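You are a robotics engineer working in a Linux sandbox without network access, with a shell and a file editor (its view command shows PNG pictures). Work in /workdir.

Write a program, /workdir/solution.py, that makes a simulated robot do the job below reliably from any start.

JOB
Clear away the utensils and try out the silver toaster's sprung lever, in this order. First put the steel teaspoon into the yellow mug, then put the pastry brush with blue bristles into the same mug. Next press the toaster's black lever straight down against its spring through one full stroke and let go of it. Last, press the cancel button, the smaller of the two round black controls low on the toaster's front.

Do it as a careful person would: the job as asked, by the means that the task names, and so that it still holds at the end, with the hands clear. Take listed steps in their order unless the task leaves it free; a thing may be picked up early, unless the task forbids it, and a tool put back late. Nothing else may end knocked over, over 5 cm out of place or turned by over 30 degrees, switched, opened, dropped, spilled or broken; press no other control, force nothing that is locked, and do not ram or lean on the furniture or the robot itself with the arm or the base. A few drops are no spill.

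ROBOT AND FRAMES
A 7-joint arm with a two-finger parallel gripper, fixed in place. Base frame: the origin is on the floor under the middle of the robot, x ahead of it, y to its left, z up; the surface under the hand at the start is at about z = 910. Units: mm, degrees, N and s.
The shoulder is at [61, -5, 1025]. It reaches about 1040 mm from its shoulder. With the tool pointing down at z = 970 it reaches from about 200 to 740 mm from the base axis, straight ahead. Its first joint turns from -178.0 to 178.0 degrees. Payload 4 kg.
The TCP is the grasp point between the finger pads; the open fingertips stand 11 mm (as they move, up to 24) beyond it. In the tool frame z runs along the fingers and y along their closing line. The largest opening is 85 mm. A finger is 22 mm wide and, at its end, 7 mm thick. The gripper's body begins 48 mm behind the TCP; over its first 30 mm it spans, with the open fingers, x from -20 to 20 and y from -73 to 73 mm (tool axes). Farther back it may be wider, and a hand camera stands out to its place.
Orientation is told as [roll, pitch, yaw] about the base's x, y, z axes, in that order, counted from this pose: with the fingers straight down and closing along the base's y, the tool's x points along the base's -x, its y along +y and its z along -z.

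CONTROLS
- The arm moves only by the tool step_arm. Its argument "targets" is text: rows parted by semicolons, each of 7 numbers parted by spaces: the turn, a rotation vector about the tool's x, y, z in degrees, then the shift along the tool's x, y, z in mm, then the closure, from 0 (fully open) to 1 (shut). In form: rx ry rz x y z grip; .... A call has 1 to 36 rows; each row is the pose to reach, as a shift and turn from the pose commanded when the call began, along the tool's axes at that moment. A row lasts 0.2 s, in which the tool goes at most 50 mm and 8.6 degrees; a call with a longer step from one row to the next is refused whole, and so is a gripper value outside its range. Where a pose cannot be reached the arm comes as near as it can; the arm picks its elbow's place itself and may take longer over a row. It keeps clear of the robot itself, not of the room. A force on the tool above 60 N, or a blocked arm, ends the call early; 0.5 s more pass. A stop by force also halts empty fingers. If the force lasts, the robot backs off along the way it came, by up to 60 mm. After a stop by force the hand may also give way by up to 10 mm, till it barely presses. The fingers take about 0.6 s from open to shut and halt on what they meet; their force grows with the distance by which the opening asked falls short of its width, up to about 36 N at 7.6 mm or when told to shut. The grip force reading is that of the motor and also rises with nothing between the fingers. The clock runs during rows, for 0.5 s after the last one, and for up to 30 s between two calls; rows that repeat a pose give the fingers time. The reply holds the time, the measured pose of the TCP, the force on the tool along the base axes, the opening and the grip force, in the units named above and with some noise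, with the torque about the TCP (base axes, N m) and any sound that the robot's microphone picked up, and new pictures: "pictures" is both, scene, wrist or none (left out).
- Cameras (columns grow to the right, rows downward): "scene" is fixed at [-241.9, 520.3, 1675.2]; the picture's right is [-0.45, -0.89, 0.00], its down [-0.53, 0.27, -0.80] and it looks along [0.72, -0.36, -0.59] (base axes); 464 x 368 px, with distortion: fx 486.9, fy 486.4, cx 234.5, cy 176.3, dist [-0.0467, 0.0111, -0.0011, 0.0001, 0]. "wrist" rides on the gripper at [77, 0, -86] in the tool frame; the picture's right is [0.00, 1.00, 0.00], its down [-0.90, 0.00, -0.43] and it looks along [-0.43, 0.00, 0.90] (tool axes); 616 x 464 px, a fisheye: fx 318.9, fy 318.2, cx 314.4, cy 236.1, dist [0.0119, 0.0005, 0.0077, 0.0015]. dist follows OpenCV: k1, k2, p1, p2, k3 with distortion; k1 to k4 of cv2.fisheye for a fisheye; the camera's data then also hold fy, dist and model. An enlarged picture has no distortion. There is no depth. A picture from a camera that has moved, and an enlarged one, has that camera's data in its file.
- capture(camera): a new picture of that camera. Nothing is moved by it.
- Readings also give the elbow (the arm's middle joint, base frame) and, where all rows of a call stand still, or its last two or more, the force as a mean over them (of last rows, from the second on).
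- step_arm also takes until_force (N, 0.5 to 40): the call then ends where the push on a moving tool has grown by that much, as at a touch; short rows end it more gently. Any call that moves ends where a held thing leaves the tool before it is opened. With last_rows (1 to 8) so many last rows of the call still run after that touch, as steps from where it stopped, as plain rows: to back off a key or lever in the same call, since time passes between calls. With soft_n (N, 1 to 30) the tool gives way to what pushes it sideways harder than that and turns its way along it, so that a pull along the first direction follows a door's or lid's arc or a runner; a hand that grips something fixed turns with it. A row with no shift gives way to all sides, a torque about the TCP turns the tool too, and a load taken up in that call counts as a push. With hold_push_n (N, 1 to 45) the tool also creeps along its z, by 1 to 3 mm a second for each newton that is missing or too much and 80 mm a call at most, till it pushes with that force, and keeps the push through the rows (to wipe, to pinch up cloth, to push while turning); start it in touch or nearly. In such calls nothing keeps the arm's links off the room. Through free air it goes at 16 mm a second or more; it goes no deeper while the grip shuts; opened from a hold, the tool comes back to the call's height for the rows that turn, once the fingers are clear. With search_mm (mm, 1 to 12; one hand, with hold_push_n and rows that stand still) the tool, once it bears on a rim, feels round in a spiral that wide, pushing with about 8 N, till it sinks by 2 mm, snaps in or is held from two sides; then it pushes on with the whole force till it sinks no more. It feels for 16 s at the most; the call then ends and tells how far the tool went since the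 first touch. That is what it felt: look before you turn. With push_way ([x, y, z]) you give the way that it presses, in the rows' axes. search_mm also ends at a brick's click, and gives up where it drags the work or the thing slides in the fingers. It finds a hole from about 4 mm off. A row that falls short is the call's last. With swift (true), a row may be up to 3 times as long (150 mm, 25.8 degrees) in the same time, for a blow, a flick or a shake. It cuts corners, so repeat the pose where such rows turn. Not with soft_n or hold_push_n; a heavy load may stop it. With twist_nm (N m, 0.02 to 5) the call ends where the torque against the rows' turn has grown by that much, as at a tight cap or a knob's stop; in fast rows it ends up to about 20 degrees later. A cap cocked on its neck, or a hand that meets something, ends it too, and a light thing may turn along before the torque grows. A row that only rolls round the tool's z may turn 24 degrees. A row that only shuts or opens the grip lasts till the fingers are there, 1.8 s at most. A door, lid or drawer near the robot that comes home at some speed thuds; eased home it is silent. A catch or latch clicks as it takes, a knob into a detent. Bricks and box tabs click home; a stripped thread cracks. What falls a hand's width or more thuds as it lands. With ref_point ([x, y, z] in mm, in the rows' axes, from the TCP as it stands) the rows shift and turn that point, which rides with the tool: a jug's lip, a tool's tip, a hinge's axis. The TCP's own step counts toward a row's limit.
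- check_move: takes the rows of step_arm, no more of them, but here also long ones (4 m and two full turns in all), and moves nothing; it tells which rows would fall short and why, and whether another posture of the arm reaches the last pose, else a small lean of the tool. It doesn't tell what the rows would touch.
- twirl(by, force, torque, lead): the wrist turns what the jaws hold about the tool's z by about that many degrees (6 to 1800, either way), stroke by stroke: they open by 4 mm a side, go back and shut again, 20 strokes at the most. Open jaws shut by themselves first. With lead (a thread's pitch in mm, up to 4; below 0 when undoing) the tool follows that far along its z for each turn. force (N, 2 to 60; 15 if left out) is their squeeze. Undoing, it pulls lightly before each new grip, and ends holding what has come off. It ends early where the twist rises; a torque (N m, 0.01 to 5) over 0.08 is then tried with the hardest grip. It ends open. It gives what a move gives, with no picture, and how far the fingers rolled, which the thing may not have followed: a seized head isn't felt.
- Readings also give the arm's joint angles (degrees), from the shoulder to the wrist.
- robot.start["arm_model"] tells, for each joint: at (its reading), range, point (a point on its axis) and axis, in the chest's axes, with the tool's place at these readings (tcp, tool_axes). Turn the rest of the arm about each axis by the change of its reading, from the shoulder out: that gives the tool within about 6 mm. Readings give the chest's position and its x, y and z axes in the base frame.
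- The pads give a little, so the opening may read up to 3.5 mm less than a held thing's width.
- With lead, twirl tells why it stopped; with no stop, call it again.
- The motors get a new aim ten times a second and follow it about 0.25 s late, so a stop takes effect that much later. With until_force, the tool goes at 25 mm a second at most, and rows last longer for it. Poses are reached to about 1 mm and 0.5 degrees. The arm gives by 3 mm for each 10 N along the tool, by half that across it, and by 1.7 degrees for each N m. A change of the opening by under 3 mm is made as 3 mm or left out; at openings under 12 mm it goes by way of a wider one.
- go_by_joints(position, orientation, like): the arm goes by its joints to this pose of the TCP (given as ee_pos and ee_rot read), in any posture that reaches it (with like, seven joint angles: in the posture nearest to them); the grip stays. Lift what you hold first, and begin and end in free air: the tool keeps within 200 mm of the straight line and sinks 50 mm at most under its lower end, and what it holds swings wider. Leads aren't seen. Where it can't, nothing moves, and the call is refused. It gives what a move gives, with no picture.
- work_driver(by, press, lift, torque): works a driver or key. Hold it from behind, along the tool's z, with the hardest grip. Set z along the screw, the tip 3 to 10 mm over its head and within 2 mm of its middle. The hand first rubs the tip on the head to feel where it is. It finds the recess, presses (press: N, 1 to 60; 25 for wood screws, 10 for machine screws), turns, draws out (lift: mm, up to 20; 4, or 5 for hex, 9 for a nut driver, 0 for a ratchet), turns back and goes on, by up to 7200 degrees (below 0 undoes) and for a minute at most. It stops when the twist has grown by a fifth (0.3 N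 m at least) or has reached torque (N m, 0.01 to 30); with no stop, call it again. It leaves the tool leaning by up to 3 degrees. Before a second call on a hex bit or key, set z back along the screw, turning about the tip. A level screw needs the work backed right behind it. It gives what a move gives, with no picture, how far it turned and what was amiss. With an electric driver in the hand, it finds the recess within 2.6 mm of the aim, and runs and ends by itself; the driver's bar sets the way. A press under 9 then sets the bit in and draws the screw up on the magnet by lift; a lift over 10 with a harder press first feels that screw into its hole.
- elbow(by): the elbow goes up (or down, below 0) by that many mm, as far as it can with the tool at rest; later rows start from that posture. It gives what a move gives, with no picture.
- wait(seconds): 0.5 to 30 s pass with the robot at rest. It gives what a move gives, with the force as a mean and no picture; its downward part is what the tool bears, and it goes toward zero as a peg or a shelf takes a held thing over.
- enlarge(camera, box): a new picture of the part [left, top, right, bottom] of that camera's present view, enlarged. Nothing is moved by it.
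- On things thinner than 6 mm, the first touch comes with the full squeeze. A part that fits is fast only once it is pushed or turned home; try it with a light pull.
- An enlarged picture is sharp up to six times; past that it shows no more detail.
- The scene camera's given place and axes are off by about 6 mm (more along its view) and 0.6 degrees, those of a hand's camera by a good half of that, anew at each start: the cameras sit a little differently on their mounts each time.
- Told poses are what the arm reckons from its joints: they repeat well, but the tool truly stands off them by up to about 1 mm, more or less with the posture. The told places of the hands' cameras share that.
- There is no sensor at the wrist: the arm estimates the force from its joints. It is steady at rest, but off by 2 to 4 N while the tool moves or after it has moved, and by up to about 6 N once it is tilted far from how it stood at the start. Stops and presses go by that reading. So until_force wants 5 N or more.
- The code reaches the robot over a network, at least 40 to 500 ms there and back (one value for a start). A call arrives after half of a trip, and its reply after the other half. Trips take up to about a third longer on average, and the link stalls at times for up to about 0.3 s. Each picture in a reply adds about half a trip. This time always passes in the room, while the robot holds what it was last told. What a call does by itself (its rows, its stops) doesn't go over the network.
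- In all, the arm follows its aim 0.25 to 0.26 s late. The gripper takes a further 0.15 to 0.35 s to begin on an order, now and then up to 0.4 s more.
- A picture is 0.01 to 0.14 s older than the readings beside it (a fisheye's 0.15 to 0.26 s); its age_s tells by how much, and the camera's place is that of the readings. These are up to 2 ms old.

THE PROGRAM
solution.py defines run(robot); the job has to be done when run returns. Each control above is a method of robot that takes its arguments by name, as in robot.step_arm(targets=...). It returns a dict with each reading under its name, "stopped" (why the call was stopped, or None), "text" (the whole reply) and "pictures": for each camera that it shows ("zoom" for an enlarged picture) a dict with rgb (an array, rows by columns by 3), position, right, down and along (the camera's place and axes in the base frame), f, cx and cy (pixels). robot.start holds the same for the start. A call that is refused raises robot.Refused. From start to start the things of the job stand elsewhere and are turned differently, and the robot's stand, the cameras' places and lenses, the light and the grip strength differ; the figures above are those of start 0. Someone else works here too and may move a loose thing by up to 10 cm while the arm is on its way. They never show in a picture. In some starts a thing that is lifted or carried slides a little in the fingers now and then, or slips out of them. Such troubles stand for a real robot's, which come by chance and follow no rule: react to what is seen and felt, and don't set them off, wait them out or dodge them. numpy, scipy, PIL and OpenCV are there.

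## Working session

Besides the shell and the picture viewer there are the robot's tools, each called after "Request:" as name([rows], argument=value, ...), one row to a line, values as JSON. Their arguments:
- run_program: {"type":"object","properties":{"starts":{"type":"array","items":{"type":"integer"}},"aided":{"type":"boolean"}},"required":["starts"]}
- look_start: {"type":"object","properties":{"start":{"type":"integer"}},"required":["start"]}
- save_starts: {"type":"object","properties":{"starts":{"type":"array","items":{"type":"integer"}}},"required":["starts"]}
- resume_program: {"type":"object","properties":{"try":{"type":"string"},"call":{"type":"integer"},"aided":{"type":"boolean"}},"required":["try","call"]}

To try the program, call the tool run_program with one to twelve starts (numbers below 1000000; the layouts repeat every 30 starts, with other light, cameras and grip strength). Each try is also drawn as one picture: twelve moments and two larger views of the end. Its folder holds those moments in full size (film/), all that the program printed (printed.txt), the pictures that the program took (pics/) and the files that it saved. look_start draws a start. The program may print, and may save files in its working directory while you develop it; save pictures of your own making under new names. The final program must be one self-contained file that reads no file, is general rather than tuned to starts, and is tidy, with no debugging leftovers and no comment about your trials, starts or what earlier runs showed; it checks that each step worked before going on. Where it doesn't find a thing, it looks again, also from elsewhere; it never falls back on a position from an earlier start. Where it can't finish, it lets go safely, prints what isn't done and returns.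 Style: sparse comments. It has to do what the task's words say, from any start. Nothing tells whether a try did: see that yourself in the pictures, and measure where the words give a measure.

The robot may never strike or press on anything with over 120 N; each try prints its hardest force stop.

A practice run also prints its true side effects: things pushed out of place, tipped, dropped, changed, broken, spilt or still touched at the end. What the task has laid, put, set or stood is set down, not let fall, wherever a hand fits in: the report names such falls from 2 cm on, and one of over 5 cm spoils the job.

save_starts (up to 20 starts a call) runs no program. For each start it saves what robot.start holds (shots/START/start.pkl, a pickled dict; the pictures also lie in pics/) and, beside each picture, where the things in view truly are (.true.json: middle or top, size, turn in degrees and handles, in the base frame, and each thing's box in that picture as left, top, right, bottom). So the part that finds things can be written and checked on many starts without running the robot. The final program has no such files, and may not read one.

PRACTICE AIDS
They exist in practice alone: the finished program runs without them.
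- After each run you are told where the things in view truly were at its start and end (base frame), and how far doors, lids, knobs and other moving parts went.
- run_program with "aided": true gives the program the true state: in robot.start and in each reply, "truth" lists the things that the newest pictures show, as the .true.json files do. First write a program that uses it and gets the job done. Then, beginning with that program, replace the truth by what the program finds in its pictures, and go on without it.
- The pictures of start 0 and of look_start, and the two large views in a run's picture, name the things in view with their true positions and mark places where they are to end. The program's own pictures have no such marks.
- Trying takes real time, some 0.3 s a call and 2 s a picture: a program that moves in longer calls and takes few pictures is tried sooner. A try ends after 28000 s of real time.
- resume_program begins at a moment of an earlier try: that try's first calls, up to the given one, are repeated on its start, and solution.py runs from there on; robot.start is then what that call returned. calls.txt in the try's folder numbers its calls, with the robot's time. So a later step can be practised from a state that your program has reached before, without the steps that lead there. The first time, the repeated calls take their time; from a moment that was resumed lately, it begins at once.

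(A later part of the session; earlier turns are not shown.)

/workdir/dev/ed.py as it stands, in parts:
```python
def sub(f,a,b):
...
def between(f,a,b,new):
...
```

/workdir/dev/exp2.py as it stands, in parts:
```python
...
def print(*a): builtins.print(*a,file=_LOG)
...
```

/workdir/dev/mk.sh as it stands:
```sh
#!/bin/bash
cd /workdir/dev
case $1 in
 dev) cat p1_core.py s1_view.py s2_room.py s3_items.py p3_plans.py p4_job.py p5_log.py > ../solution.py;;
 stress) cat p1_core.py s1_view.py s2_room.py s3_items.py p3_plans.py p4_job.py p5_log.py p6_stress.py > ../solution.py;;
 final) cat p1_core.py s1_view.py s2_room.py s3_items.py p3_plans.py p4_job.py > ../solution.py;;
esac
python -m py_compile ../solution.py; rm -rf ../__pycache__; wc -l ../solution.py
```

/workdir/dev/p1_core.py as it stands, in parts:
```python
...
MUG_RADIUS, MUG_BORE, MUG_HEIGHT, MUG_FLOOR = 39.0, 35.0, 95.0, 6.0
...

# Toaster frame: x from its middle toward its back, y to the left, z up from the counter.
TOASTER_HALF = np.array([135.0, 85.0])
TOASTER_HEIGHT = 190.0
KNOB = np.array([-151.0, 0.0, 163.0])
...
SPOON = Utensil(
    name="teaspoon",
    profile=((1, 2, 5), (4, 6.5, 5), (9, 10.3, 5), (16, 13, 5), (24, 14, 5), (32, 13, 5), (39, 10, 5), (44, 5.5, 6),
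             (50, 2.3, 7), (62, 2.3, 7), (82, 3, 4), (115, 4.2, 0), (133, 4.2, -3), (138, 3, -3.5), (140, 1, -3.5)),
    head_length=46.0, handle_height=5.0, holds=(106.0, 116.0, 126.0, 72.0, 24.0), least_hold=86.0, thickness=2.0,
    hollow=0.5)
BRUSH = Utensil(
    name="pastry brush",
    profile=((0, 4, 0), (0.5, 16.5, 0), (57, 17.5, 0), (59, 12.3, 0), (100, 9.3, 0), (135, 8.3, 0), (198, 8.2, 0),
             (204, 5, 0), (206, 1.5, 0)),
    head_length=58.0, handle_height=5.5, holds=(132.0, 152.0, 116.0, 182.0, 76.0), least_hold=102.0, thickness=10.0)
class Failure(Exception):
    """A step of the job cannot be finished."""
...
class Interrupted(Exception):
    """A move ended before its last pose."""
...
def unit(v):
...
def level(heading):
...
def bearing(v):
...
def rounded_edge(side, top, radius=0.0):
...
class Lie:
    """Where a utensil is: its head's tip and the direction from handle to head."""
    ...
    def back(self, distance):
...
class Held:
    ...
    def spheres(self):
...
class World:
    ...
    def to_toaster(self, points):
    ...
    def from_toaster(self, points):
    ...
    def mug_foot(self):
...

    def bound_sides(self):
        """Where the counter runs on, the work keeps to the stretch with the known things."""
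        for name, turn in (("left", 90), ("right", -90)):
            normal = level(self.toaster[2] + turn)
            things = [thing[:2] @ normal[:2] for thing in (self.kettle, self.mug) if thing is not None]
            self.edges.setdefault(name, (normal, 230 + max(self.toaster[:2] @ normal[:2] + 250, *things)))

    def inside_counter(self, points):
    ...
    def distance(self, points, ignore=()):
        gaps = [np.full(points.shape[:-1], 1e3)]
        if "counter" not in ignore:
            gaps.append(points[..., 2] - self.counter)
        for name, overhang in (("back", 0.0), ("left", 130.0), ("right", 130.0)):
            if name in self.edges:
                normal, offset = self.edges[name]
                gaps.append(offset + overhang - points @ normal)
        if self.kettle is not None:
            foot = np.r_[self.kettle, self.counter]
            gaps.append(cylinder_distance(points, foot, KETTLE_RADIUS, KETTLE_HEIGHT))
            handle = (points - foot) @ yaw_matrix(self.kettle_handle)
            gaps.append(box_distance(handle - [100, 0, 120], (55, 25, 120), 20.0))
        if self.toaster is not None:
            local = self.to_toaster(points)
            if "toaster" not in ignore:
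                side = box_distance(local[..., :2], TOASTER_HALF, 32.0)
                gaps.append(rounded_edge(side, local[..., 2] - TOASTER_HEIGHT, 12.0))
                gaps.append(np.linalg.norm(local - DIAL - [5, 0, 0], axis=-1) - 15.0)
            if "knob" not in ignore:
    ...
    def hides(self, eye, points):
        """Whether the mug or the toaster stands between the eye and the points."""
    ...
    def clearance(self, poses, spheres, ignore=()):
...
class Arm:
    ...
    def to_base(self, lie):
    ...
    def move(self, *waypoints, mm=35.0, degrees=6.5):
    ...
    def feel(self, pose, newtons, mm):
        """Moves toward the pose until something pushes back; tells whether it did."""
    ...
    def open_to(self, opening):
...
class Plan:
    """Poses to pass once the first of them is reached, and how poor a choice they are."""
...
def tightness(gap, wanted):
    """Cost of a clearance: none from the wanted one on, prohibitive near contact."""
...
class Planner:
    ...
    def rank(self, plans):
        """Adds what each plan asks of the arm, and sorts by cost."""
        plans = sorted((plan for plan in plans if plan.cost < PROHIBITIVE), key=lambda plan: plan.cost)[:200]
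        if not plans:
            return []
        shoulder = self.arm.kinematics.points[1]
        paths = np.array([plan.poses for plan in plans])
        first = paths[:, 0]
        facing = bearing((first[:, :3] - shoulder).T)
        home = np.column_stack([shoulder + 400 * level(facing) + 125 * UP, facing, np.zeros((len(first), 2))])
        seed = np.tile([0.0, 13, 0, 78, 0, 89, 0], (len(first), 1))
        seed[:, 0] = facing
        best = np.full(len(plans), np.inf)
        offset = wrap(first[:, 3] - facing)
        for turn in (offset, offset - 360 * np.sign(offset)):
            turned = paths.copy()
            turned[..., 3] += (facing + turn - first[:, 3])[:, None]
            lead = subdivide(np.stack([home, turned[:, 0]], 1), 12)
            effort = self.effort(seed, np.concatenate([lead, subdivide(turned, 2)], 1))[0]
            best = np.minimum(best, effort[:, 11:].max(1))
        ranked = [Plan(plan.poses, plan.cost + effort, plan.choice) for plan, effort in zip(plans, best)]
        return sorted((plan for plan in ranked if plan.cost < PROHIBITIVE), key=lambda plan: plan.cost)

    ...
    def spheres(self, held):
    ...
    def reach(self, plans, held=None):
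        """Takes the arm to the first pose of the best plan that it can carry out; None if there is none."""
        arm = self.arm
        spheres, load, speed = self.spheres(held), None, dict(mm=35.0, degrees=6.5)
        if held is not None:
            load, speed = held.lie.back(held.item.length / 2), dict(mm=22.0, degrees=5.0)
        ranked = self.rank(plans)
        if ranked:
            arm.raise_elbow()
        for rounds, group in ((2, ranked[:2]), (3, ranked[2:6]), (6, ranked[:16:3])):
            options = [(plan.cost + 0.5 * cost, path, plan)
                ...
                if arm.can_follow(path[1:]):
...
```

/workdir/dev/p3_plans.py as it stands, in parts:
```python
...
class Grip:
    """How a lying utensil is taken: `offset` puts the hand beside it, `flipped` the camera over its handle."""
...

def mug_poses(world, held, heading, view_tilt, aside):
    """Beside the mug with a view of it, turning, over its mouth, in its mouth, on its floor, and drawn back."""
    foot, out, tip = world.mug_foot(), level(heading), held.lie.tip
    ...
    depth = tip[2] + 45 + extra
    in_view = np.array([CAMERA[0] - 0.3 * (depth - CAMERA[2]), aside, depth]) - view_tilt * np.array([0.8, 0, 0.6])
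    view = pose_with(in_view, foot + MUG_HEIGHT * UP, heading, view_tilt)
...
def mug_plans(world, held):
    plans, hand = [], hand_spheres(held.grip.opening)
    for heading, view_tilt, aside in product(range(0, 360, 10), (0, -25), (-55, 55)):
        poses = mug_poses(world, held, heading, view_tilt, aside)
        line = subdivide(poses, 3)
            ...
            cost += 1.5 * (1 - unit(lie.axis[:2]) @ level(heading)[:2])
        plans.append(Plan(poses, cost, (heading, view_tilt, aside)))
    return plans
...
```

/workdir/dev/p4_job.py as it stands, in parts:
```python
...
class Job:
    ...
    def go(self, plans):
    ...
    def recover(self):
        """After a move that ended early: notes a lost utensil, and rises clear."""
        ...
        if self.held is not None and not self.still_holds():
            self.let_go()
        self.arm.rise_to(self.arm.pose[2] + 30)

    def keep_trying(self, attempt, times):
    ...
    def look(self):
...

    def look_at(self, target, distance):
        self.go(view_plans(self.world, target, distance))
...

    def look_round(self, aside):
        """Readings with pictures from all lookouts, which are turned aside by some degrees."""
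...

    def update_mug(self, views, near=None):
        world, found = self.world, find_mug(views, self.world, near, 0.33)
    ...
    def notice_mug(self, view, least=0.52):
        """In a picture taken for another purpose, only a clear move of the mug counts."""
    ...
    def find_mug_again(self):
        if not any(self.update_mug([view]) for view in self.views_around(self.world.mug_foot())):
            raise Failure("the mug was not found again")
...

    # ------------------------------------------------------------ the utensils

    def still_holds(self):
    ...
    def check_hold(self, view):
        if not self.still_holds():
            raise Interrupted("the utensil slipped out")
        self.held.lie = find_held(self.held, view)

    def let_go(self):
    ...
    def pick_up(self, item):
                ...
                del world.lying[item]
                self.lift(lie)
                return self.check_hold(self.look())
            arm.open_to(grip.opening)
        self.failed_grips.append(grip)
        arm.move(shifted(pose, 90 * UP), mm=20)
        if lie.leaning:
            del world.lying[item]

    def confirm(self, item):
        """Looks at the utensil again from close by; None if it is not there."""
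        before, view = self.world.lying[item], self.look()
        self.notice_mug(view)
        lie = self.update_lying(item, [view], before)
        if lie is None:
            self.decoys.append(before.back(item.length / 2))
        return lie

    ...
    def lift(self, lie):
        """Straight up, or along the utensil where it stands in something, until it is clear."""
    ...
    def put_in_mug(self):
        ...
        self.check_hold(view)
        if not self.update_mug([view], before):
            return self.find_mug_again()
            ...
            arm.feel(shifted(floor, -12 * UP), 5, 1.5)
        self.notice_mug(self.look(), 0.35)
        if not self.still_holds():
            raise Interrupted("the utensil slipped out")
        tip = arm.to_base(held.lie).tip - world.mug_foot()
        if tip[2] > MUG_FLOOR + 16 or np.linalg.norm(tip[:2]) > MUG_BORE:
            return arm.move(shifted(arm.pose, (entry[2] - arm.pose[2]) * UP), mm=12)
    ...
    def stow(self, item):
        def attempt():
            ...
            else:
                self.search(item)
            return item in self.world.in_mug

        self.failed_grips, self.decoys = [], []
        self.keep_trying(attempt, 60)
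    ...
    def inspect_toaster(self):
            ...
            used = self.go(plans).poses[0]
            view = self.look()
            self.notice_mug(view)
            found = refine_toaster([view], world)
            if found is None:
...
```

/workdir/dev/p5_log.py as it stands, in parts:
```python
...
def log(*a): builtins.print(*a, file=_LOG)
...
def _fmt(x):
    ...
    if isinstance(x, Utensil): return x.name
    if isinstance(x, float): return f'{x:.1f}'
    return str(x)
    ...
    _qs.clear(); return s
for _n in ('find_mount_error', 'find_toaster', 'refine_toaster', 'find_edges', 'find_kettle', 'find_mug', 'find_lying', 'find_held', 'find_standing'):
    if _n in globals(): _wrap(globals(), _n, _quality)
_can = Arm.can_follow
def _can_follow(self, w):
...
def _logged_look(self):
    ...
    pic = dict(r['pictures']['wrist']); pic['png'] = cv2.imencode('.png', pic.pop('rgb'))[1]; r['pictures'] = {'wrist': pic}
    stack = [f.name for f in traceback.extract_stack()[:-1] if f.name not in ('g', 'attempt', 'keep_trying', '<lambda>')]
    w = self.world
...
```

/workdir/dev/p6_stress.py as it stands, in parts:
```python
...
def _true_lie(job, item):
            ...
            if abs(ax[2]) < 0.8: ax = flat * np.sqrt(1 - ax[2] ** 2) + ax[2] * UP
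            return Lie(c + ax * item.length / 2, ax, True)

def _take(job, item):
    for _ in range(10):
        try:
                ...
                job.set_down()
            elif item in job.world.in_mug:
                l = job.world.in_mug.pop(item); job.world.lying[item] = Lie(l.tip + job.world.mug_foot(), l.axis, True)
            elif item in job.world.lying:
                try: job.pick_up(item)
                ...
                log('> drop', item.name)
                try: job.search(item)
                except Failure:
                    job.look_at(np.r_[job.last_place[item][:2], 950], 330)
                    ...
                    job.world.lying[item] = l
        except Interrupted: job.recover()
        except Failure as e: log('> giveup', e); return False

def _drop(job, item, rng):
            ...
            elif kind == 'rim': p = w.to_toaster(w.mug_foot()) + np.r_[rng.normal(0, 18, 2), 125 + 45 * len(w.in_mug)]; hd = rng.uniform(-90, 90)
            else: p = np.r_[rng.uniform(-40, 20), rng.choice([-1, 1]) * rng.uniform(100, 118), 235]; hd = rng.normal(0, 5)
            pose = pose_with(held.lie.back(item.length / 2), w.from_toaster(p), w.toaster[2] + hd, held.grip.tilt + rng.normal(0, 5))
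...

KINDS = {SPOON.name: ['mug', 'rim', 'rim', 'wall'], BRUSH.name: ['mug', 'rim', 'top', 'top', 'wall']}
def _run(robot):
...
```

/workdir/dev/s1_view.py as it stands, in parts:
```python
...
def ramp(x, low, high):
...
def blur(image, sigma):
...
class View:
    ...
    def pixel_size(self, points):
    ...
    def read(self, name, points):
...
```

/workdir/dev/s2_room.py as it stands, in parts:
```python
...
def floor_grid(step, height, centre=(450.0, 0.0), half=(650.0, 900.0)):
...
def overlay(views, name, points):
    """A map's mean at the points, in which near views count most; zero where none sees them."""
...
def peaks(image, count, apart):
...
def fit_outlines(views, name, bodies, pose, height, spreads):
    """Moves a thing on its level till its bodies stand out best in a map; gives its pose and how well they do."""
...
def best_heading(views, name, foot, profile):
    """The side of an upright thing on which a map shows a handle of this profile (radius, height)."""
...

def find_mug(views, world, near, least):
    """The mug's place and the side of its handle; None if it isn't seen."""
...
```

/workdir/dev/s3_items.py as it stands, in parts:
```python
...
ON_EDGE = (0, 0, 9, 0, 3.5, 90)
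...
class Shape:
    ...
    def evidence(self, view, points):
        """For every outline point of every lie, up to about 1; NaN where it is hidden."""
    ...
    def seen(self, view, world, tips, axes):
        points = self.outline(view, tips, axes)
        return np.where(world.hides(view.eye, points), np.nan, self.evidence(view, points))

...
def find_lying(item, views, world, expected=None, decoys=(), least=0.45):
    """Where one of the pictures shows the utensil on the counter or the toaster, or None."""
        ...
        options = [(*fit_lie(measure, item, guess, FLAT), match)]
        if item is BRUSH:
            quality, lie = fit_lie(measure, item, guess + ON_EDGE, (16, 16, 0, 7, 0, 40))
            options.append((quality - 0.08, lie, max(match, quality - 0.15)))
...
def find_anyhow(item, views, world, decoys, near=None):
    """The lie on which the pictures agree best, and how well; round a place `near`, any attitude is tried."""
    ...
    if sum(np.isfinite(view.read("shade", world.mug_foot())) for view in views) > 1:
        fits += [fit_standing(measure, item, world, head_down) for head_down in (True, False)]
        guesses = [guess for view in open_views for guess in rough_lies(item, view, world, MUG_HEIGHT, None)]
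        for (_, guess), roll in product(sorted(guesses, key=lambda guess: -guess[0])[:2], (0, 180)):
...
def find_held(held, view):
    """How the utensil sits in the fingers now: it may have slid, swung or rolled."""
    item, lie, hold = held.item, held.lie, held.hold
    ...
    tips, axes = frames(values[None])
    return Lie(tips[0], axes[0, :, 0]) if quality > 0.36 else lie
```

```bash
cd /workdir/dev; python - <<'E'
from ed import *
f='s3_items.py'
sub(f,'''        if item is BRUSH:
            quality, lie = fit_lie(measure, item, guess + ON_EDGE''','''        if item is BRUSH and guess[2] < world.counter + TOASTER_HEIGHT:
            quality, lie = fit_lie(measure, item, guess + ON_EDGE''')
sub(f,'''        return np.where(world.hides(view.eye, points), np.nan, self.evidence(view, points))''','''        hidden = world.hides(view.eye, points) | (view.pixel_size(tips[:, None]) > 1.9)
        return np.where(hidden, np.nan, self.evidence(view, points))''')
sub(f,'''        fits += [fit_standing(measure, item, world, head_down) for head_down in (True, False)]
''','''        for head_down in (True, False):
            quality, lie = fit_standing(measure, item, world, head_down)
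            fits.append((quality + 0.1 * (head_down and item in world.in_mug), lie))
''')
sub(f,'''    """How the utensil sits in the fingers now: it may have slid, swung or rolled."""''','''    """How the utensil sits in the fingers now, as it may have slid, swung or rolled; None if it isn't seen."""''')
sub(f,'if quality > 0.36 else lie','if quality > 0.33 else None')

f='s2_room.py'
between(f,'def find_mug(',None,'''def find_mug(views, world):
    """The mug's likeliest place, the side of its handle, and how well it shows."""
    grid, near = floor_grid(6.0, world.counter + 60), world.mug
    yellow = blur(overlay(views, "yellow", grid) ** 2, 4) * (world.inside_counter(grid) > 10)
    yellow *= world.distance(grid, ("mug", SPOON.name, BRUSH.name)) > 15
    if near is not None:
        yellow *= np.linalg.norm(grid[..., :2] - near, axis=-1) < 170
    guesses = [grid[cell][:2] for cell in peaks(yellow * (yellow > 0.01), 2, 15)] + [near] * (near is not None)
    spreads = [(45, 45, 1), (5, 5, 1)]
    fits = [fit_outlines(views, "yellow", mug_body, np.r_[guess, 0], world.counter, spreads) for guess in guesses]
    pose, quality = max(fits, key=lambda found: found[1], default=(np.zeros(3), 0.0))
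    profile = [(50, 78), (60, 76), (69, 66), (72, 52), (66, 36), (54, 26)]
    return pose[:2], best_heading(views, "yellow", np.r_[pose[:2], world.counter], profile), quality
''')

f='p1_core.py'
sub(f,'''                gaps.append(offset + overhang - points @ normal)
''','''                gaps.append(offset + overhang - points @ normal)
                if name == "back":
                    low, high = self.counter + SOCKET_HEIGHTS
                    gaps.append(rounded_edge(gaps[-1] - PLUG_DEPTH, np.maximum(low - points[..., 2], points[..., 2] - high)))
''')
sub(f,'''
# Toaster frame''','''SOCKET_HEIGHTS, PLUG_DEPTH = np.array([120.0, 215.0]), 30.0

# Toaster frame''')
sub(f,'''degrees=5.0)
        ranked''','''degrees=5.0)
            gaps = self.world.clearance(np.reshape([plan.poses[0] for plan in plans], (-1, 6)), held.spheres())
            plans = [replace(plan, cost=plan.cost + tightness(gap, 35)) for plan, gap in zip(plans, gaps)]
        ranked''')
sub(f,'''        arm = self.arm
        spheres, load, speed''','''        if not plans:
            return None
        arm = self.arm
        spheres, load, speed''')
sub(f,'self.world.clearance(np.reshape([plan.poses[0] for plan in plans], (-1, 6)), held.spheres())','self.world.clearance([plan.poses[0] for plan in plans], held.spheres())')
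sub(f,'''    def bound_sides(self):''','''    def note(self, item, lie):
        """Records a utensil as standing in the mug or as lying somewhere."""
        self.in_mug.pop(item, None)
        low, high = sorted((lie.tip - self.mug_foot(), lie.back(item.length) - self.mug_foot()), key=lambda end: end[2])
        if np.linalg.norm(low[:2]) < MUG_RADIUS and low[2] < MUG_HEIGHT / 2 and high[2] > MUG_HEIGHT:
            self.in_mug[item] = Lie(low, unit(low - high))
        else:
            self.lying[item] = lie

    def bound_sides(self):''')

f='p3_plans.py'
sub(f,'''aside, depth])''','''side * (60 + extra / 3), depth])''')
sub(f,'heading, view_tilt, aside):\n','heading, view_tilt, side):\n')
sub(f,'''    for heading, view_tilt, aside in product(range(0, 360, 10), (0, -25), (-55, 55)):
        poses = mug_poses(world, held, heading, view_tilt, aside)''','''    for heading, view_tilt, side in product(range(0, 360, 10), (0, -25), (-1, 1)):
        poses = mug_poses(world, held, heading, view_tilt, side)''')
sub(f,'(heading, view_tilt, aside)','(heading, view_tilt, side)')

f='p4_job.py'
between(f,'    def look_at(','    def look_round','')
between(f,'    def update_mug(','    # ------------------------------------------------------------ the utensils','''    def update_mug(self, views, least=0.33):
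        """Whether the mug is seen: a faint match confirms its place, a good one refines it, a fair one may move it."""
        world = self.world
        place, handle, quality = find_mug(views, world)
        if world.mug is not None and np.linalg.norm(place - world.mug) < 14:
            close = views[-1].pixel_size(world.mug_foot()) < 1.3
            world.mug = world.mug + close * ramp(quality, 0.35, 0.75) * (place - world.mug)
            return quality > 0.22
        if quality > least:
            world.mug, world.mug_handle = place, handle
        return quality > least

    def look_and_notice(self):
        """A picture for another purpose, in which a clear move of the mug is noticed too."""
        view = self.look()
        self.update_mug([view], 0.52)
        return view

    def update_lying(self, item, views, expected=None):
        lie = find_lying(item, views, self.world, expected, self.decoys)
        if lie is None:
            self.world.lying.pop(item, None)
        else:
            self.world.lying[item] = lie
            self.last_place[item] = lie.back(item.length / 2)
        return lie

    def views_around(self, place):
        """Pictures from over the place, from round it and from the lookouts, one after the other."""
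        world, middle = self.world, np.r_[place[:2], self.world.counter]
        if np.linalg.norm(place[:2] - world.mug) < 100:
            middle = world.mug_foot()
        targets = [middle] + [middle + 130 * level(bearing(place) + turn) for turn in (90, 270, 180, 0)]
        order = sorted(self.lookouts, key=lambda pose: np.linalg.norm(pose[:3] - place))
        for plans in chain((view_plans(world, target, 340) for target in targets), ([Plan([p, p])] for p in order)):
            with suppress(Blocked):
                self.go(plans)
                yield self.look_and_notice()

    def find_mug_again(self):
        if not any(self.update_mug([view]) for view in self.views_around(self.world.mug_foot())):
            raise Failure("the mug was not found again")

    def search(self, item):
        """Looks until several pictures agree on where the utensil is; tells whether that is in the mug."""
        world, views, best = self.world, [], (0.0, None)
        place = self.last_place.get(item, world.from_toaster(KNOB))
        for count, view in enumerate(self.views_around(place)):
            views.append(view)
            if count:
                found = find_anyhow(item, views[-4:], world, self.decoys, place if 2 <= count <= 4 else None)
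                best = max(best, found, key=lambda option: option[0])
            if best[0] > 0.47 - 0.02 * count:
                break
        if best[0] < 0.25:
            raise Failure(f"the {item.name} was not found")
        world.note(item, best[1])
        self.last_place[item] = best[1].back(item.length / 2)
        return item in world.in_mug

''')
sub(f,'''        if not self.still_holds():
            raise Interrupted("the utensil slipped out")
        self.held.lie = find_held(self.held, view)
''','''        """Notes how the utensil sits in the fingers; tells whether the picture shows it there."""
        if not self.still_holds():
            raise Interrupted("the utensil slipped out")
        lie = find_held(self.held, view)
        self.held.lie = lie or self.held.lie
        return lie is not None
''')
sub(f,'''                self.lift(lie)
                return self.check_hold(self.look())
            arm.open_to(grip.opening)
''','''                taken_at = arm.pose
                self.lift(lie)
                if self.check_hold(self.look()) or grip.flipped:
                    return
                arm.feel(taken_at, 6, 3.0)
                self.let_go()
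            arm.open_to(grip.opening)
''')
sub(f,'''        if lie.leaning:
            del world.lying[item]
''','''        if lie.leaning:
            world.lying.pop(item, None)
''')
sub(f,'''        before, view = self.world.lying[item], self.look()
        self.notice_mug(view)
        lie = self.update_lying(item, [view], before)
        if lie is None:
            self.decoys.append(before.back(item.length / 2))
''','''        before = self.world.lying[item]
        lie = self.update_lying(item, [self.look_and_notice()], before)
        if lie is None:
            self.decoys.append(before)
''')
sub(f,'self.update_mug([view], before)','self.update_mug([view])')
sub(f,'self.notice_mug(self.look(), 0.35)','self.update_mug([self.look()], 0.35)')
sub(f,'''        tip = arm.to_base(held.lie).tip - world.mug_foot()
''','''        lie = arm.to_base(held.lie)
        tip = lie.tip - world.mug_foot()
''')
sub(f,'''        self.let_go()
        arm.move(arm.pose + away''','''        self.let_go()
        world.in_mug[held.item] = Lie(tip, lie.axis)
        arm.move(arm.pose + away''')
sub(f,'''            else:
                self.search(item)
            return item in self.world.in_mug
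''','''            else:
                return self.search(item)
''')
sub(f,'''            view = self.look()
            self.notice_mug(view)
''','''            view = self.look_and_notice()
''')

f='p5_log.py'
sub(f,"'find_held', 'find_standing')","'find_held', 'find_anyhow')")
sub(f,'''_can = Arm.can_follow''','''_fl, _fs = fit_lie, fit_standing
def fit_lie(m, *a, **k):
    r = _fl(m, *a, **k)
    if m.func.__name__ == 'agreement': log(f"   hyp {'L' if r[1].leaning else 'F'} {r[0]:.2f} {_fmt(r[1])}")
    return r
def fit_standing(*a):
    r = _fs(*a); log(f"   hyp {'S' if a[-1] else 'U'} {r[0]:.2f} {_fmt(r[1])}"); return r
_can = Arm.can_follow''')
sub(f,"'<lambda>')]","'<lambda>', 'look_and_notice')]")
sub(f,"if isinstance(x, float): return f'{x:.1f}'","if isinstance(x, float): return f'{x:.2f}'")

f='p6_stress.py'
sub(f,'ax, True)','ax, 0.0, True)')
sub(f,'''            elif item in job.world.in_mug:
                l = job.world.in_mug.pop(item); job.world.lying[item] = Lie(l.tip + job.world.mug_foot(), l.axis, True)
''','''            elif item in job.world.in_mug: return False
''')
between(f,'''                try: job.search(item)''','''        except Interrupted: job.recover()
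        except Failure as e: log('> giveup''','''                job.search(item)
''')
sub(f,"for _ in range(10):","for _ in range(14):")
sub(f,"""KINDS = {SPOON.name: ['mug', 'rim', 'rim', 'wall'], BRUSH.name: ['mug', 'rim', 'top', 'top', 'wall']}""","""KINDS = {SPOON.name: ['rim', 'rim', 'edge', 'edge', 'wall', 'tedge'], BRUSH.name: ['rim', 'edge', 'edge', 'top', 'wall', 'tedge']}""")
sub(f,"""            else: p = np.r_[rng.uniform(-40""","""            elif kind == 'edge': p = w.to_toaster(w.mug_foot() + rng.uniform(45, 75) * level(rng.uniform(0, 360))) + np.r_[0, 0, 135 + 45 * len(w.in_mug)]; hd = rng.uniform(-120, 120)
            elif kind == 'tedge': p = np.r_[rng.uniform(-120, 20), rng.choice([-1, 1]) * rng.uniform(95, 135), 235]; hd = rng.uniform(-90, 90)
            else: p = np.r_[rng.uniform(-40""")
E
cat > sm.py <<'E'
import sys,re,glob
for d in sorted(sum([glob.glob(f'/workdir/runs/{a}*') for a in sys.argv[1:]],[])):
    out=[]; cpu=0; hyp={}; tr=''
    try: L=open(d+'/log.txt').read().splitlines()
    except OSError: continue
    for n,l in enumerate(L):
        q=re.search(r'q=(\d?\.\d+|-\S+) \[',l); q=q.group(1).replace('0.','.') if q else ''
        none='-> None' in l; m=re.search(r'\[([\d.]+)s\]$',l); cpu=max(cpu,float(m.group(1)) if m else 0); s=l.strip()
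        if l.startswith('> '): out.append(' '+{'survey':'S','pick_up':'PICK','put_in_mug':'MUG','set_down':'SET','recover':'REC','press_lever':'LEV','press_cancel':'CAN','withdraw':'W','search':'SRCH','drop':''}.get(l.split()[1],l.split()[1].upper())+(':b' if 'pastry' in l and 'pick' in l else '')+(':'+l.split(None,2)[2] if l.split()[1] in('let','giveup') else ''))
        elif ' raised ' in l:
            x='!'+l.split(' raised ')[1].replace('Interrupted ','').split(';')[0][-24:].replace(' ','_')
            if out[-1]!=x: out.append(x)
        elif 'Grip(' in l: out.append(re.search(r'Grip\((.*?)\)',l).group(1).replace(' b0','').replace(' o0','').replace(' ',''))
        elif 'open_to 0 ' in l: out.append(re.search(r'w=\S+',l).group(0))
        elif 'reach  -> None' in l: out.append('noreach')
        elif 'Traceback' in l or 'Error' in l: out.append(l)
        elif s.startswith('look '): tr=s.split()[1]
        elif s.startswith('hyp'): k,v=s.split()[1:3]; hyp[k]=max(hyp.get(k,-1),float(v))
        elif s.startswith('find_anyhow'):
            if out[-1].startswith('l'): out.pop()
            out.append(f'[{tr}:'+''.join(k+f'{v*100:.0f}' for k,v in hyp.items())+']'); hyp={}
        elif s.startswith('find_mug '):
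            if 'put_in_mug' in L[n-2] and 'find_held' in L[n-1]: out.append('m'+re.findall(r'-?\d?\.\d+(?=\))',l)[-1][1:])
        else:
            for k,v in (('find_lying','l'),('find_held','h'),('refine_toaster','t')):
                if s.startswith(k+' '): out.append(v+('X' if none else '')+q)
    pr=open(d+'/printed.txt').read().strip()[:300] if glob.glob(d+'/printed.txt') else ''
    print(d.split('/')[-1],f'cpu{cpu:.0f}',' '.join(out),pr)
E
grep -n "notice_mug\|look_at\|stands_in_mug\|find_standing" p*.py s*.py; ./mk.sh stress
```

```text
p2_truth.py:29:def find_standing(item, views, w):
p5_log.py:34:for _n in ('survey', 'search', 'pick_up', 'set_down', 'put_in_mug', 'recover', 'stands_in_mug', 'press_lever', 'press_cancel', 'withdraw', 'unwind', 'find_mug_again', 'rake', 'drag_clear'):
2073 ../solution.py
```

Request:
run_program(starts=[40,41,42,43], aided=true)

```text
start 40: the program ran to its end; ended at 985 s after 329 calls; force stops 0; side effects: pastry brush on the floor; teaspoon on the floor; teaspoon was dropped, not set down; picture: runs/022_start40/film.png
truly, at the start (base frame, mm): teaspoon middle [430.0, 281.0, 917.0], turned 9.0 degrees; mug middle [338.0, -216.0, 957.0], turned -52.0 degrees; pastry brush middle [620.0, 250.0, 1105.0], turned 0.0 degrees; toaster lever middle [621.0, 250.0, 1036.0], slid to -0.0 (shut 0.0, open 76.0); toaster cancel button middle [515.0, 280.0, 948.0], slid to -0.0 (shut 0.0, open 2.0); toaster browning dial middle [512.0, 220.0, 948.0], turned to 100.0 degrees (shut 0.0, open 250.0); toaster middle [652.0, 250.0, 1005.0], turned -90.0 degrees
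truly, at the end (base frame, mm): mug middle [349.0, -219.0, 957.0], turned -58.0 degrees; toaster lever middle [621.0, 250.0, 1036.0], slid to -0.0 (shut 0.0, open 76.0); toaster browning dial middle [512.0, 220.0, 948.0], turned to 100.0 degrees (shut 0.0, open 250.0); toaster middle [652.0, 250.0, 1005.0], turned -90.0 degrees
truly, parts that move: toaster lever slides from 0 (shut) to 76 (open) mm: -0 at the start, -0 to -0 on the way, -0 at the end; toaster cancel button slides from 0 (shut) to 2 (open) mm: -0 at the start, -0 to -0 on the way, -0 at the end; toaster browning dial turns from 0 (shut) to 250 (open) degrees: 100 at the start, 100 to 100 on the way, 100 at the end; kettle lid turns from 0 (shut) to 82 (open) degrees: -0 at the start, -0 to -0 on the way, -0 at the end; kettle switch turns from 0 (shut) to 14 (open) degrees: 0 at the start, 0 to 0 on the way, 0 at the end

start 41: the program ran to its end; ended at 1367 s after 544 calls; force stops 0; side effects: none; picture: runs/022_start41/film.png
truly, at the start (base frame, mm): teaspoon middle [609.0, 565.0, 917.0], turned -9.0 degrees; mug middle [507.0, -49.0, 957.0], turned -75.0 degrees; pastry brush middle [620.0, 250.0, 1105.0], turned 0.0 degrees; toaster lever middle [621.0, 250.0, 1036.0], slid to -0.0 (shut 0.0, open 76.0); toaster cancel button middle [515.0, 280.0, 948.0], slid to -0.0 (shut 0.0, open 2.0); kettle lid middle [658.0, -236.0, 1125.0], turned to -0.0 degrees (shut 0.0, open 82.0); toaster browning dial middle [512.0, 220.0, 948.0], turned to 100.0 degrees (shut 0.0, open 250.0); kettle middle [662.0, -263.0, 1024.0], turned -80.0 degrees; kettle switch middle [571.0, -304.0, 948.0], turned to 0.0 degrees (shut 0.0, open 14.0)
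truly, at the end (base frame, mm): teaspoon middle [508.0, -51.0, 977.0], turned 64.0 degrees; mug middle [507.0, -49.0, 957.0], turned -75.0 degrees; pastry brush middle [522.0, -56.0, 1007.0], turned 130.0 degrees; toaster lever middle [621.0, 250.0, 1036.0], slid to -0.0 (shut 0.0, open 76.0); toaster browning dial middle [512.0, 220.0, 948.0], turned to 100.0 degrees (shut 0.0, open 250.0); toaster middle [652.0, 250.0, 1005.0], turned -90.0 degrees; toaster plug middle [888.0, 70.0, 1080.0], turned -90.0 degrees; kettle middle [662.0, -263.0, 1024.0], turned -80.0 degrees; toaster cord middle [849.0, 126.0, 943.0]; kettle base middle [657.0, -232.0, 921.0], turned -80.0 degrees
truly, parts that move: toaster lever slides from 0 (shut) to 76 (open) mm: -0 at the start, -0 to -0 on the way, -0 at the end; toaster cancel button slides from 0 (shut) to 2 (open) mm: -0 at the start, -0 to -0 on the way, -0 at the end; kettle lid turns from 0 (shut) to 82 (open) degrees: -0 at the start, -0 to -0 on the way, -0 at the end; toaster browning dial turns from 0 (shut) to 250 (open) degrees: 100 at the start, 100 to 100 on the way, 100 at the end; kettle switch turns from 0 (shut) to 14 (open) degrees: 0 at the start, 0 to 0 on the way, 0 at the end

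start 42: the program ran to its end; ended at 746 s after 318 calls; force stops 0; side effects: none; picture: runs/022_start42/film.png
truly, at the start (base frame, mm): teaspoon middle [430.0, 408.0, 917.0], turned -101.0 degrees; mug middle [498.0, -38.0, 957.0], turned 172.0 degrees; pastry brush middle [570.0, 200.0, 1105.0], turned 0.0 degrees; toaster lever middle [571.0, 200.0, 1036.0], slid to -0.0 (shut 0.0, open 76.0); toaster browning dial middle [462.0, 170.0, 948.0], turned to 100.0 degrees (shut 0.0, open 250.0)
truly, at the end (base frame, mm): teaspoon middle [509.0, -33.0, 975.0], turned -32.0 degrees; mug middle [498.0, -38.0, 957.0], turned 172.0 degrees; pastry brush middle [642.0, 71.0, 916.0], turned 4.0 degrees; toaster lever middle [571.0, 200.0, 1036.0], slid to -0.0 (shut 0.0, open 76.0); toaster middle [602.0, 200.0, 1005.0], turned -90.0 degrees; toaster browning dial middle [462.0, 170.0, 948.0], turned to 100.0 degrees (shut 0.0, open 250.0); toaster cord middle [799.0, 76.0, 943.0]; toaster plug middle [838.0, 20.0, 1080.0], turned -90.0 degrees; kettle base middle [607.0, -282.0, 921.0], turned -80.0 degrees; kettle middle [612.0, -313.0, 1024.0], turned -80.0 degrees
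truly, parts that move: toaster lever slides from 0 (shut) to 76 (open) mm: -0 at the start, -0 to -0 on the way, -0 at the end; toaster browning dial turns from 0 (shut) to 250 (open) degrees: 100 at the start, 100 to 100 on the way, 100 at the end; kettle lid turns from 0 (shut) to 82 (open) degrees: -0 at the start, -0 to -0 on the way, -0 at the end; kettle switch turns from 0 (shut) to 14 (open) degrees: 0 at the start, 0 to 0 on the way, 0 at the end; toaster cancel button slides from 0 (shut) to 2 (open) mm: -0 at the start, -0 to -0 on the way, -0 at the end

start 43: the program ran to its end; ended at 1102 s after 517 calls; force stops 0; side effects: none; picture: runs/022_start43/film.png
truly, at the start (base frame, mm): teaspoon middle [277.0, 401.0, 917.0], turned -67.0 degrees; mug middle [347.0, 114.0, 957.0], turned -152.0 degrees; pastry brush middle [520.0, 300.0, 1105.0], turned 0.0 degrees; toaster lever middle [521.0, 300.0, 1036.0], slid to -0.0 (shut 0.0, open 76.0); toaster cancel button middle [415.0, 330.0, 948.0], slid to -0.0 (shut 0.0, open 2.0); kettle lid middle [558.0, -186.0, 1125.0], turned to -0.0 degrees (shut 0.0, open 82.0); kettle middle [562.0, -213.0, 1024.0], turned -80.0 degrees; kettle switch middle [471.0, -254.0, 948.0], turned to 0.0 degrees (shut 0.0, open 14.0); kettle base middle [557.0, -182.0, 921.0], turned -80.0 degrees; toaster browning dial middle [412.0, 270.0, 948.0], turned to 100.0 degrees (shut 0.0, open 250.0)
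truly, at the end (base frame, mm): teaspoon middle [368.0, 144.0, 980.0], turned -95.0 degrees; mug middle [348.0, 115.0, 957.0], turned -151.0 degrees; pastry brush middle [367.0, 149.0, 1010.0], turned -99.0 degrees; toaster lever middle [521.0, 300.0, 1036.0], slid to -0.0 (shut 0.0, open 76.0); toaster cancel button middle [415.0, 330.0, 948.0], slid to -0.0 (shut 0.0, open 2.0); toaster browning dial middle [412.0, 270.0, 948.0], turned to 100.0 degrees (shut 0.0, open 250.0); toaster middle [552.0, 300.0, 1005.0], turned -90.0 degrees
truly, parts that move: toaster lever slides from 0 (shut) to 76 (open) mm: -0 at the start, -0 to -0 on the way, -0 at the end; toaster cancel button slides from 0 (shut) to 2 (open) mm: -0 at the start, -0 to -0 on the way, -0 at the end; kettle lid turns from 0 (shut) to 82 (open) degrees: -0 at the start, -0 to -0 on the way, -0 at the end; kettle switch turns from 0 (shut) to 14 (open) degrees: 0 at the start, 0 to 0 on the way, 0 at the end; toaster browning dial turns from 0 (shut) to 250 (open) degrees: 100 at the start, 100 to 100 on the way, 100 at the end; egg box lid turns from 0 (shut) to 150 (open) degrees: -0 at the start, -0 to -0 on the way, -0 at the end
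```

```bash
cd /workdir/dev; python sm.py 022
```

```text
022_start40 cpu7  S l.59 l.57  PICK h106t25 l.65 l.72 w=8.3 h.62  LET:rim    SRCH [12:S15U7L25] [13:S15U8L24] [14:F0S5U7L23] [15:F0S6U9L8] [16:S12U10L5] [17:S10U8L16] [18:F5S16U13L24] [19:F6S10U8L31]  PICK h106t25 lX.23    SRCH [22:S11U8L20] [23:S9U6L33] [24:F8S4U5L25] [25:F6S5U4L22] [26:S7U5L38]  PICK h106t25o13 lX.23    SRCH [29:S13U8L12] [30:S9U7L8] [31:F29S10U7L11] [32:F11S6U7L19] [33:S7U7L15] [34:S6U5L21] [35:S11U12L31] [36:S12U8L28] [37:S14U14L27]  PICK h106t25 lX.06    SRCH [40:F34] [41:F16L44] [42:L44] [43:L38] [44:F6] [45:F6] [46:]  PICK h126t25o13 lX.18    SRCH [49:] [50:S12U12L15] [51:S15U13L6] [52:F26S12U12L7] [53:F26S7U8L13] [54:S7U8L14] [55:S11U8L28] [56:S11U8L28] [57:S15U14L30]  PICK h106t-25 l.33 l.48 w=0.0    SRCH [61:S10U6L33] [62:S11U10L21] [63:F8S5U13L24] [64:F6S8U9L8] [65:S7U7L21] [66:S8U6L23] [67:S14U10L37]  PICK h116t25 l.50 l.56 w=0.0    SRCH [71:S12U7L13] [72:S11U8L14] [73:F7S9U6L13] [74:F6S7U9L39] [75:S9U7L21] [76:S9U6L10] [77:S10U8L12] [78:S13U14L39]  PICK h106t25o-7 l.54 l.53  PICK:b h132t25 l.67 l.58 w=16.9 h.60  LET:edge    SRCH [85:S1U1L1] [86:S1U0L1] [87:S0U0L1] [88:S0U0L1] [89:S0U0L1] [90:S0U0L1] [91:S0U1L1] [92:S0U1L1] [93:S1U1L0] [94:S1U1L0] [95:S1U1L1] [96:] !stry_brush_was_not_found  GIVEUP:the pastry brush was not found 
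022_start41 cpu9  S l.67 l.62  PICK h106t33o-7 l.62 l.66 w=8.4 h.55 !held_thing_left_the_tool  REC    SRCH [12:F65S1U2L2]  PICK h106t25 l.68 l.69 w=8.4 h.55 !held_thing_left_the_tool  REC    SRCH [17:F52S8U5L6]  PICK h106t9 l.69 l.70 w=8.4 h.57  LET:rim    SRCH [22:F60S11U11L17]  PICK h106t25 l.52 l.60 w=8.4 !held_thing_left_the_tool  REC    SRCH [26:F34S6U8L15] [27:F36S4U5L43] [28:F39S3U3L63]  PICK h106t25 l.76 l.78 w=8.4 h.69  LET:rim    SRCH [33:F34S5U7L17] [34:F70S4U6L41]  PICK noreach !o_clear_way_for_the_hand  DRAG_CLEAR l.64 w=0.0    SRCH [37:F60S5U7L14]  PICK h24t-12 l.57 l.63 w=28.4 h.41  SET  PICK h116t2 l.62 l.73 w=9.3 h.65  LET:edge  SRCH [45:F58S9U9L24]  PICK h106t9o13 l.58  PICK h106t17F l.65 l.71 w=8.1 hX.16  SET  PICK h106t25 l.66  PICK h106t25 l.63 l.78 w=8.4 h.66  MUG h.74 m.88 h.39  SRCH [58:S52U56L34]  PICK:b h132t25 l.71 l.60 w=16.8 h.61  LET:edge    SRCH [63:F82S3U4L17]  PICK:b h152t25 l.74 l.77 w=16.8 h.62  LET:top    SRCH [68:F66S1U1L4]  PICK:b h132t25 l.78 l.71 w=16.8 !held_thing_left_the_tool  REC    SRCH [72:F66S1U1L5]  PICK:b h132t25 l.76 l.68 w=16.8 h.58  LET:edge    SRCH [77:F91S3U2L30]  PICK:b h182t2 l.56 l.73 w=17.7 hX.33    SRCH [82:F91S3U2L29]  PICK:b h182t2o-7 l.56 l.73 w=18.0 hX.33    SRCH [87:F91S3U2L19]  PICK:b h132t17b7o-13 l.87 l.76 w=17.7 h.58 !held_thing_left_the_tool  REC    SRCH [92:F89S2U3L4]  PICK:b h116t-12o7 l.74 l.56 w=17.7 h.52  SET  PICK:b h132t25 l.86 l.78 w=16.5 h.63  LET:tedge  SRCH [100:F87]  PICK:b h182t25 l.81 l.68 w=17.7 h.49  MUG h.47 m.77 h.61  MUG h.66 m.71 h.67  MUG h.66 m.73 h.67  MUG h.66 m.71 h.66  MUG h.63 m.72 h.63  SRCH [120:S45U15L14] 
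022_start42 cpu7  S l.62 l.66  PICK h106t9 l.61 l.64 w=8.3 h.67  LET:tedge    SRCH [12:F42S5U6L8] [13:F52S10U9L28]  PICK h24t-12 l.52  PICK h24t-12o-7 l.53 l.52 w=28.1 hX.30    SRCH [19:F60S7U7L5]  PICK h24t-12 l.54 l.54 w=28.1 h.34  SET  PICK h106t25 l.64 l.68 w=8.3 h.65  LET:rim    SRCH [27:F59S6U8L5]  PICK h106t17 l.65 l.67 w=8.3 h.67  LET:edge    SRCH [32:S40U35L17] [33:S51U47L54]  PICK:b h132t25 l.72 l.64 w=16.4 h.61  LET:wall    SRCH [38:F72S1U2L2]  PICK:b noreach !o_clear_way_for_the_hand  DRAG_CLEAR l.91 w=0.0    SRCH [41:F72S1U1L2]  PICK:b h132t-12b14o-7 l.64 l.52 w=0.0  PICK:b h132t2b14o-7 l.82 l.57 w=0.0  PICK:b h132t2b14o-7 l.83 l.57 w=0.0  PICK:b h116t-12b14o-7 l.72 l.51 w=0.0  PICK:b h76t2b14o-7 l.83 l.66 w=10.4 !held_thing_left_the_tool  REC    SRCH [53:F81]  PICK:b h116t2b14o-7 l.83 l.66 w=0.0  PICK:b h132t2b14o-7 l.81  PICK:b h76t2b14o-7 l.84 l.67 w=0.0  PICK:b h76t9b14o-7 l.83 l.67 w=0.0  PICK:b h132t25b14o-7 l.85 l.75 w=0.0 
022_start43 cpu6  S l.56 l.55  PICK h106t25 l.62 l.60 w=8.4 h.64  LET:rim    SRCH [12:F45S43U46L63]  PICK h126t25 l.68 l.73 w=0.0    SRCH [16:S41U47L62]  PICK h106t25 l.67 l.68 w=0.0    SRCH [20:S40U43L62]  PICK h116t25 l.72 l.75 w=8.8 h.66  LET:rim    SRCH [25:S28U36L60]  PICK h126t25 l.74 l.74 w=9.2 h.67  LET:wall    SRCH [30:F43] [31:F51L35]  PICK noreach !o_clear_way_for_the_hand  DRAG_CLEAR l.51 w=0.0    SRCH [34:F50]  PICK noreach !o_clear_way_for_the_hand  DRAG_CLEAR l.47 w=0.0    SRCH [37:F54]  PICK h106t9 l.63 l.69 w=2.8 h.65  LET:rim    SRCH [42:F52S8U10L33]  PICK h106t25 l.59 l.52 w=8.4 h.45  LET:rim  SRCH [47:F56S7U8L10]  PICK h106t25o-13F l.55 l.58 w=2.4 hX.14  SET  PICK h106t25 l.64  PICK h106t25 l.68 l.60 w=8.4 h.59  MUG h.52 m.84 h.44  SRCH [59:S40U25L7]  PICK:b h132t25 l.65 l.54 w=16.4 h.60  LET:edge    SRCH [64:F88S2U2L43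]  PICK:b h76t-25 l.78 l.54 w=24.4 h.72  SET  PICK:b h132t17 l.85 l.77 w=16.8 h.55  LET:wall    SRCH [72:F78]  PICK:b h76t-38b14o-7 l.66 l.49 w=0.0  PICK:b h76t-38b14o-7 l.62  PICK:b noreach  UNWIND h182t-48b14o-7F l.76  PICK:b noreach !o_clear_way_for_the_hand  DRAG_CLEAR l.84 w=0.0    SRCH [79:F88]  PICK:b h132t9b7o-13 l.85 l.63 w=15.9 !held_thing_left_the_tool  REC    SRCH [83:F88]  PICK:b h132t9o-13 l.83 l.71 w=16.8 h.50  LET:wall    SRCH [88:F72]  PICK:b noreach !o_clear_way_for_the_hand  DRAG_CLEAR l.86 w=0.0    SRCH [91:F89]  PICK:b h132t25 l.88 l.77 w=16.8 h.62  LET:top    SRCH [96:F55]  PICK:b h132t25 l.73 l.61 w=16.8 h.65  LET:rim  SRCH [101:F10S10U16L81]  PICK:b h182t25 l.87 l.85 w=17.6 h.47  MUG h.44 m.78 h.44  SRCH [109:S35U17L9] 
```

```bash
cd /workdir/dev; awk '/look 12 /,/look 23 /' ../runs/022_start43/log.txt | grep -v "hyp\|find_mug\|reach" | cut -c1-170 | sed 's/ mug=.*//; s/ q=\[.*//' | head -40; awk '/look 104 /,/look 109 /' ../runs/022_start41/log.txt | cut -c1-250| sed 's/ q=\[.*//'
```

```text
  look 12 views_around t=103.9 w=50.4 tea=[363.0, 120.0, 1011.0],-66.0,10
  find_lying teaspoon -> Lie([209.1, -6.9, 915.0] yaw -82.6 z -0.00) q=0.34 [1.5s]
  find_anyhow teaspoon -> (0.63, Lie([392.7, 53.1, 1020.2] yaw -66.2 z 0.03)) q=0.63 [3.8s]
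> pick_up teaspoon
  open_to 32.40 -> None t=109.9 [294.5, 224.3, 1151.5] [37, 10, 0] F=[-1, -1, -1] w=32.5
  open_to 32.40 -> None t=115.6 [340.2, 172.5, 1127.1] [-66, 27, 0] F=[-3, 2, 0] w=32.5
  look 13 confirm t=116.7 w=32.5 tea=[363.0, 120.0, 1011.0],-66.0,10
  find_lying teaspoon -> Lie([392.6, 52.5, 1019.6] yaw -65.4 z 0.00) q=0.68 [0.1s]
  look 14 confirm t=119.8 w=32.5 tea=[363.0, 120.0, 1011.0],-66.0,10
  find_lying teaspoon -> Lie([391.3, 51.0, 1016.1] yaw -66.2 z -0.02) q=0.73 [0.1s]
  feel 6 3.00 -> False t=122.6 [338.7, 169.4, 1045.6] [-66, 24, 0] F=[-2, 1, 1] w=32.5
  feel 5 1.00 -> False t=125.8 [340.1, 167.4, 1034.7] [-66, 24, 0] F=[-3, 0, 1] w=32.5
  open_to 0 -> None t=127.7 [340.1, 167.4, 1034.7] [-66, 24, 0] F=[-3, 1, 1] w=0.0
  open_to 32.40 -> None t=129.6 [340.1, 167.4, 1034.7] [-66, 24, 0] F=[-3, 1, 1] w=32.8
> drop teaspoon
> search teaspoon
  look 15 views_around t=137.3 w=32.8 tea=[363.0, 120.0, 1011.0],-66.0,10
  look 16 views_around t=141.7 w=32.8 tea=[363.0, 120.0, 1011.0],-66.0,10
  find_lying teaspoon -> None q=0.12 [1.6s]
  find_anyhow teaspoon -> (0.62, Lie([392.0, 52.7, 1007.1] yaw -67.0 z -0.13)) q=0.62 [3.9s]
> pick_up teaspoon
  open_to 32.40 -> None t=141.7 [296.3, 225.7, 1151.4] [37, 10, 0] F=[-2, -1, -1] w=32.8
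  open_to 32.40 -> None t=151.7 [350.5, 151.4, 1132.9] [-67, 17, 0] F=[-3, 1, 0] w=32.8
  look 17 confirm t=152.8 w=32.8 tea=[363.0, 120.0, 1011.0],-66.0,10
  find_lying teaspoon -> Lie([394.0, 51.8, 1002.9] yaw -65.1 z -0.17) q=0.67 [0.1s]
  look 18 confirm t=155.8 w=32.8 tea=[363.0, 120.0, 1011.0],-66.0,10
  find_lying teaspoon -> Lie([394.0, 52.0, 1000.8] yaw -64.9 z -0.17) q=0.68 [0.1s]
  feel 6 3.00 -> False t=158.7 [349.2, 147.4, 1045.4] [-65, 15, 0] F=[-3, 1, 0] w=32.8
  feel 5 1.00 -> False t=162.0 [349.3, 145.4, 1033.3] [-65, 15, 0] F=[-3, 0, 1] w=32.8
  open_to 0 -> None t=163.9 [349.7, 146.1, 1034.2] [-65, 15, 0] F=[-3, 1, 3] w=0.0
  open_to 32.40 -> None t=165.8 [349.7, 146.1, 1033.5] [-65, 15, 0] F=[-3, 0, 2] w=32.8
> drop teaspoon
> search teaspoon
  look 19 views_around t=173.5 w=32.8 tea=[365.0, 119.0, 1010.0],-65.0,1
  look 20 views_around t=177.9 w=32.8 tea=[365.0, 119.0, 1010.0],-65.0,1
  find_lying teaspoon -> None q=0.19 [1.5s]
  find_anyhow teaspoon -> (0.62, Lie([396.2, 54.8, 1012.7] yaw -65.0 z -0.01)) q=0.62 [3.7s]
> pick_up teaspoon
  open_to 32.40 -> None t=177.9 [295.5, 225.7, 1151.6] [37, 10, 0] F=[-1, -1, 0] w=32.8
  open_to 32.40 -> None t=187.5 [345.9, 163.4, 1125.9] [-65, 24, 0] F=[-3, 0, 0] w=32.8
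  look 104 put_in_mug t=1221.7 w=17.7 tea=[505.0, -49.0, 979.0],89.0,99 mug=[507.0, -49.0, 957.0],-75.0,0 held c=[66.0, -0.0, 55.0] h=[32.0, -0.0, 39.0] tilt=155 z=[1088.0, 1185.0]
  find_held  -> Lie([159.7, 0.1, 96.0] yaw 0.3 z 0.42) q=0.47 [0.1s]
  find_mug  -> ([499.2, -32.0], -75.00, 0.77) q=0.77 [0.1s]
  look 105 put_in_mug t=1227.3 w=17.7 tea=[505.0, -49.0, 979.0],89.0,99 mug=[507.0, -49.0, 957.0],-75.0,0 held c=[55.0, -0.0, 69.0] h=[25.0, -0.0, 45.0] tilt=87 z=[1079.0, 1286.0]
  find_held  -> Lie([137.8, -1.6, 125.6] yaw -0.6 z 0.59) q=0.61 [0.1s]
  feel 6 5.00 -> False t=1234.3 [501.2, -31.4, 1176.5] [120, -45, 0] F=[-1, 1, 1] w=17.7
  feel 6 4.00 -> True t=1237.2 [505.0, -37.5, 1147.3] [120, -42, 0] F=[-2, 0, -2] w=17.7
  look 106 put_in_mug t=1238.7 w=17.7 tea=[504.0, -49.0, 979.0],88.0,100 mug=[507.0, -49.0, 957.0],-75.0,0 held c=[55.0, -1.0, 69.0] h=[24.0, -0.0, 45.0] tilt=102 z=[958.0, 1162.0]
  find_mug  -> ([500.7, -32.6], -80.00, 0.47) q=0.47 [0.1s]
> put_in_mug 
  reach  -> Plan(0.9 (120, -25, 1)) t=1246.7 [388.5, 10.5, 1216.8] [120, -25, 0] F=[0, 0, 2] w=17.7
  look 107 put_in_mug t=1248.2 w=17.7 tea=[504.0, -49.0, 979.0],88.0,100 mug=[507.0, -49.0, 957.0],-75.0,0 held c=[51.0, -0.0, 71.0] h=[21.0, -0.0, 46.0] tilt=116 z=[1035.0, 1226.0]
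  find_held  -> Lie([130.9, -1.4, 136.7] yaw -0.4 z 0.65) q=0.66 [0.1s]
  find_mug  -> ([499.9, -33.0], -75.00, 0.71) q=0.71 [0.1s]
  look 108 put_in_mug t=1253.3 w=17.7 tea=[504.0, -49.0, 979.0],88.0,100 mug=[507.0, -49.0, 957.0],-75.0,0 held c=[51.0, -1.0, 71.0] h=[22.0, -1.0, 46.0] tilt=100 z=[1079.0, 1285.0]
  find_held  -> Lie([129.3, -2.1, 133.5] yaw -0.6 z 0.64) q=0.67 [0.1s]
  feel 6 5.00 -> False t=1259.8 [501.4, -32.4, 1174.7] [120, -41, 0] F=[-2, 2, 1] w=17.7
  feel 6 4.00 -> True t=1262.9 [505.1, -37.9, 1146.3] [120, -38, 0] F=[-2, 0, -1] w=17.7
  look 109 put_in_mug t=1264.4 w=17.7 tea=[496.0, -49.0, 979.0],76.0,106 mug=[507.0, -49.0, 957.0],-75.0,0 held c=[51.0, -1.0, 70.0] h=[22.0, -1.0, 46.0] tilt=104 z=[958.0, 1161.0]
```

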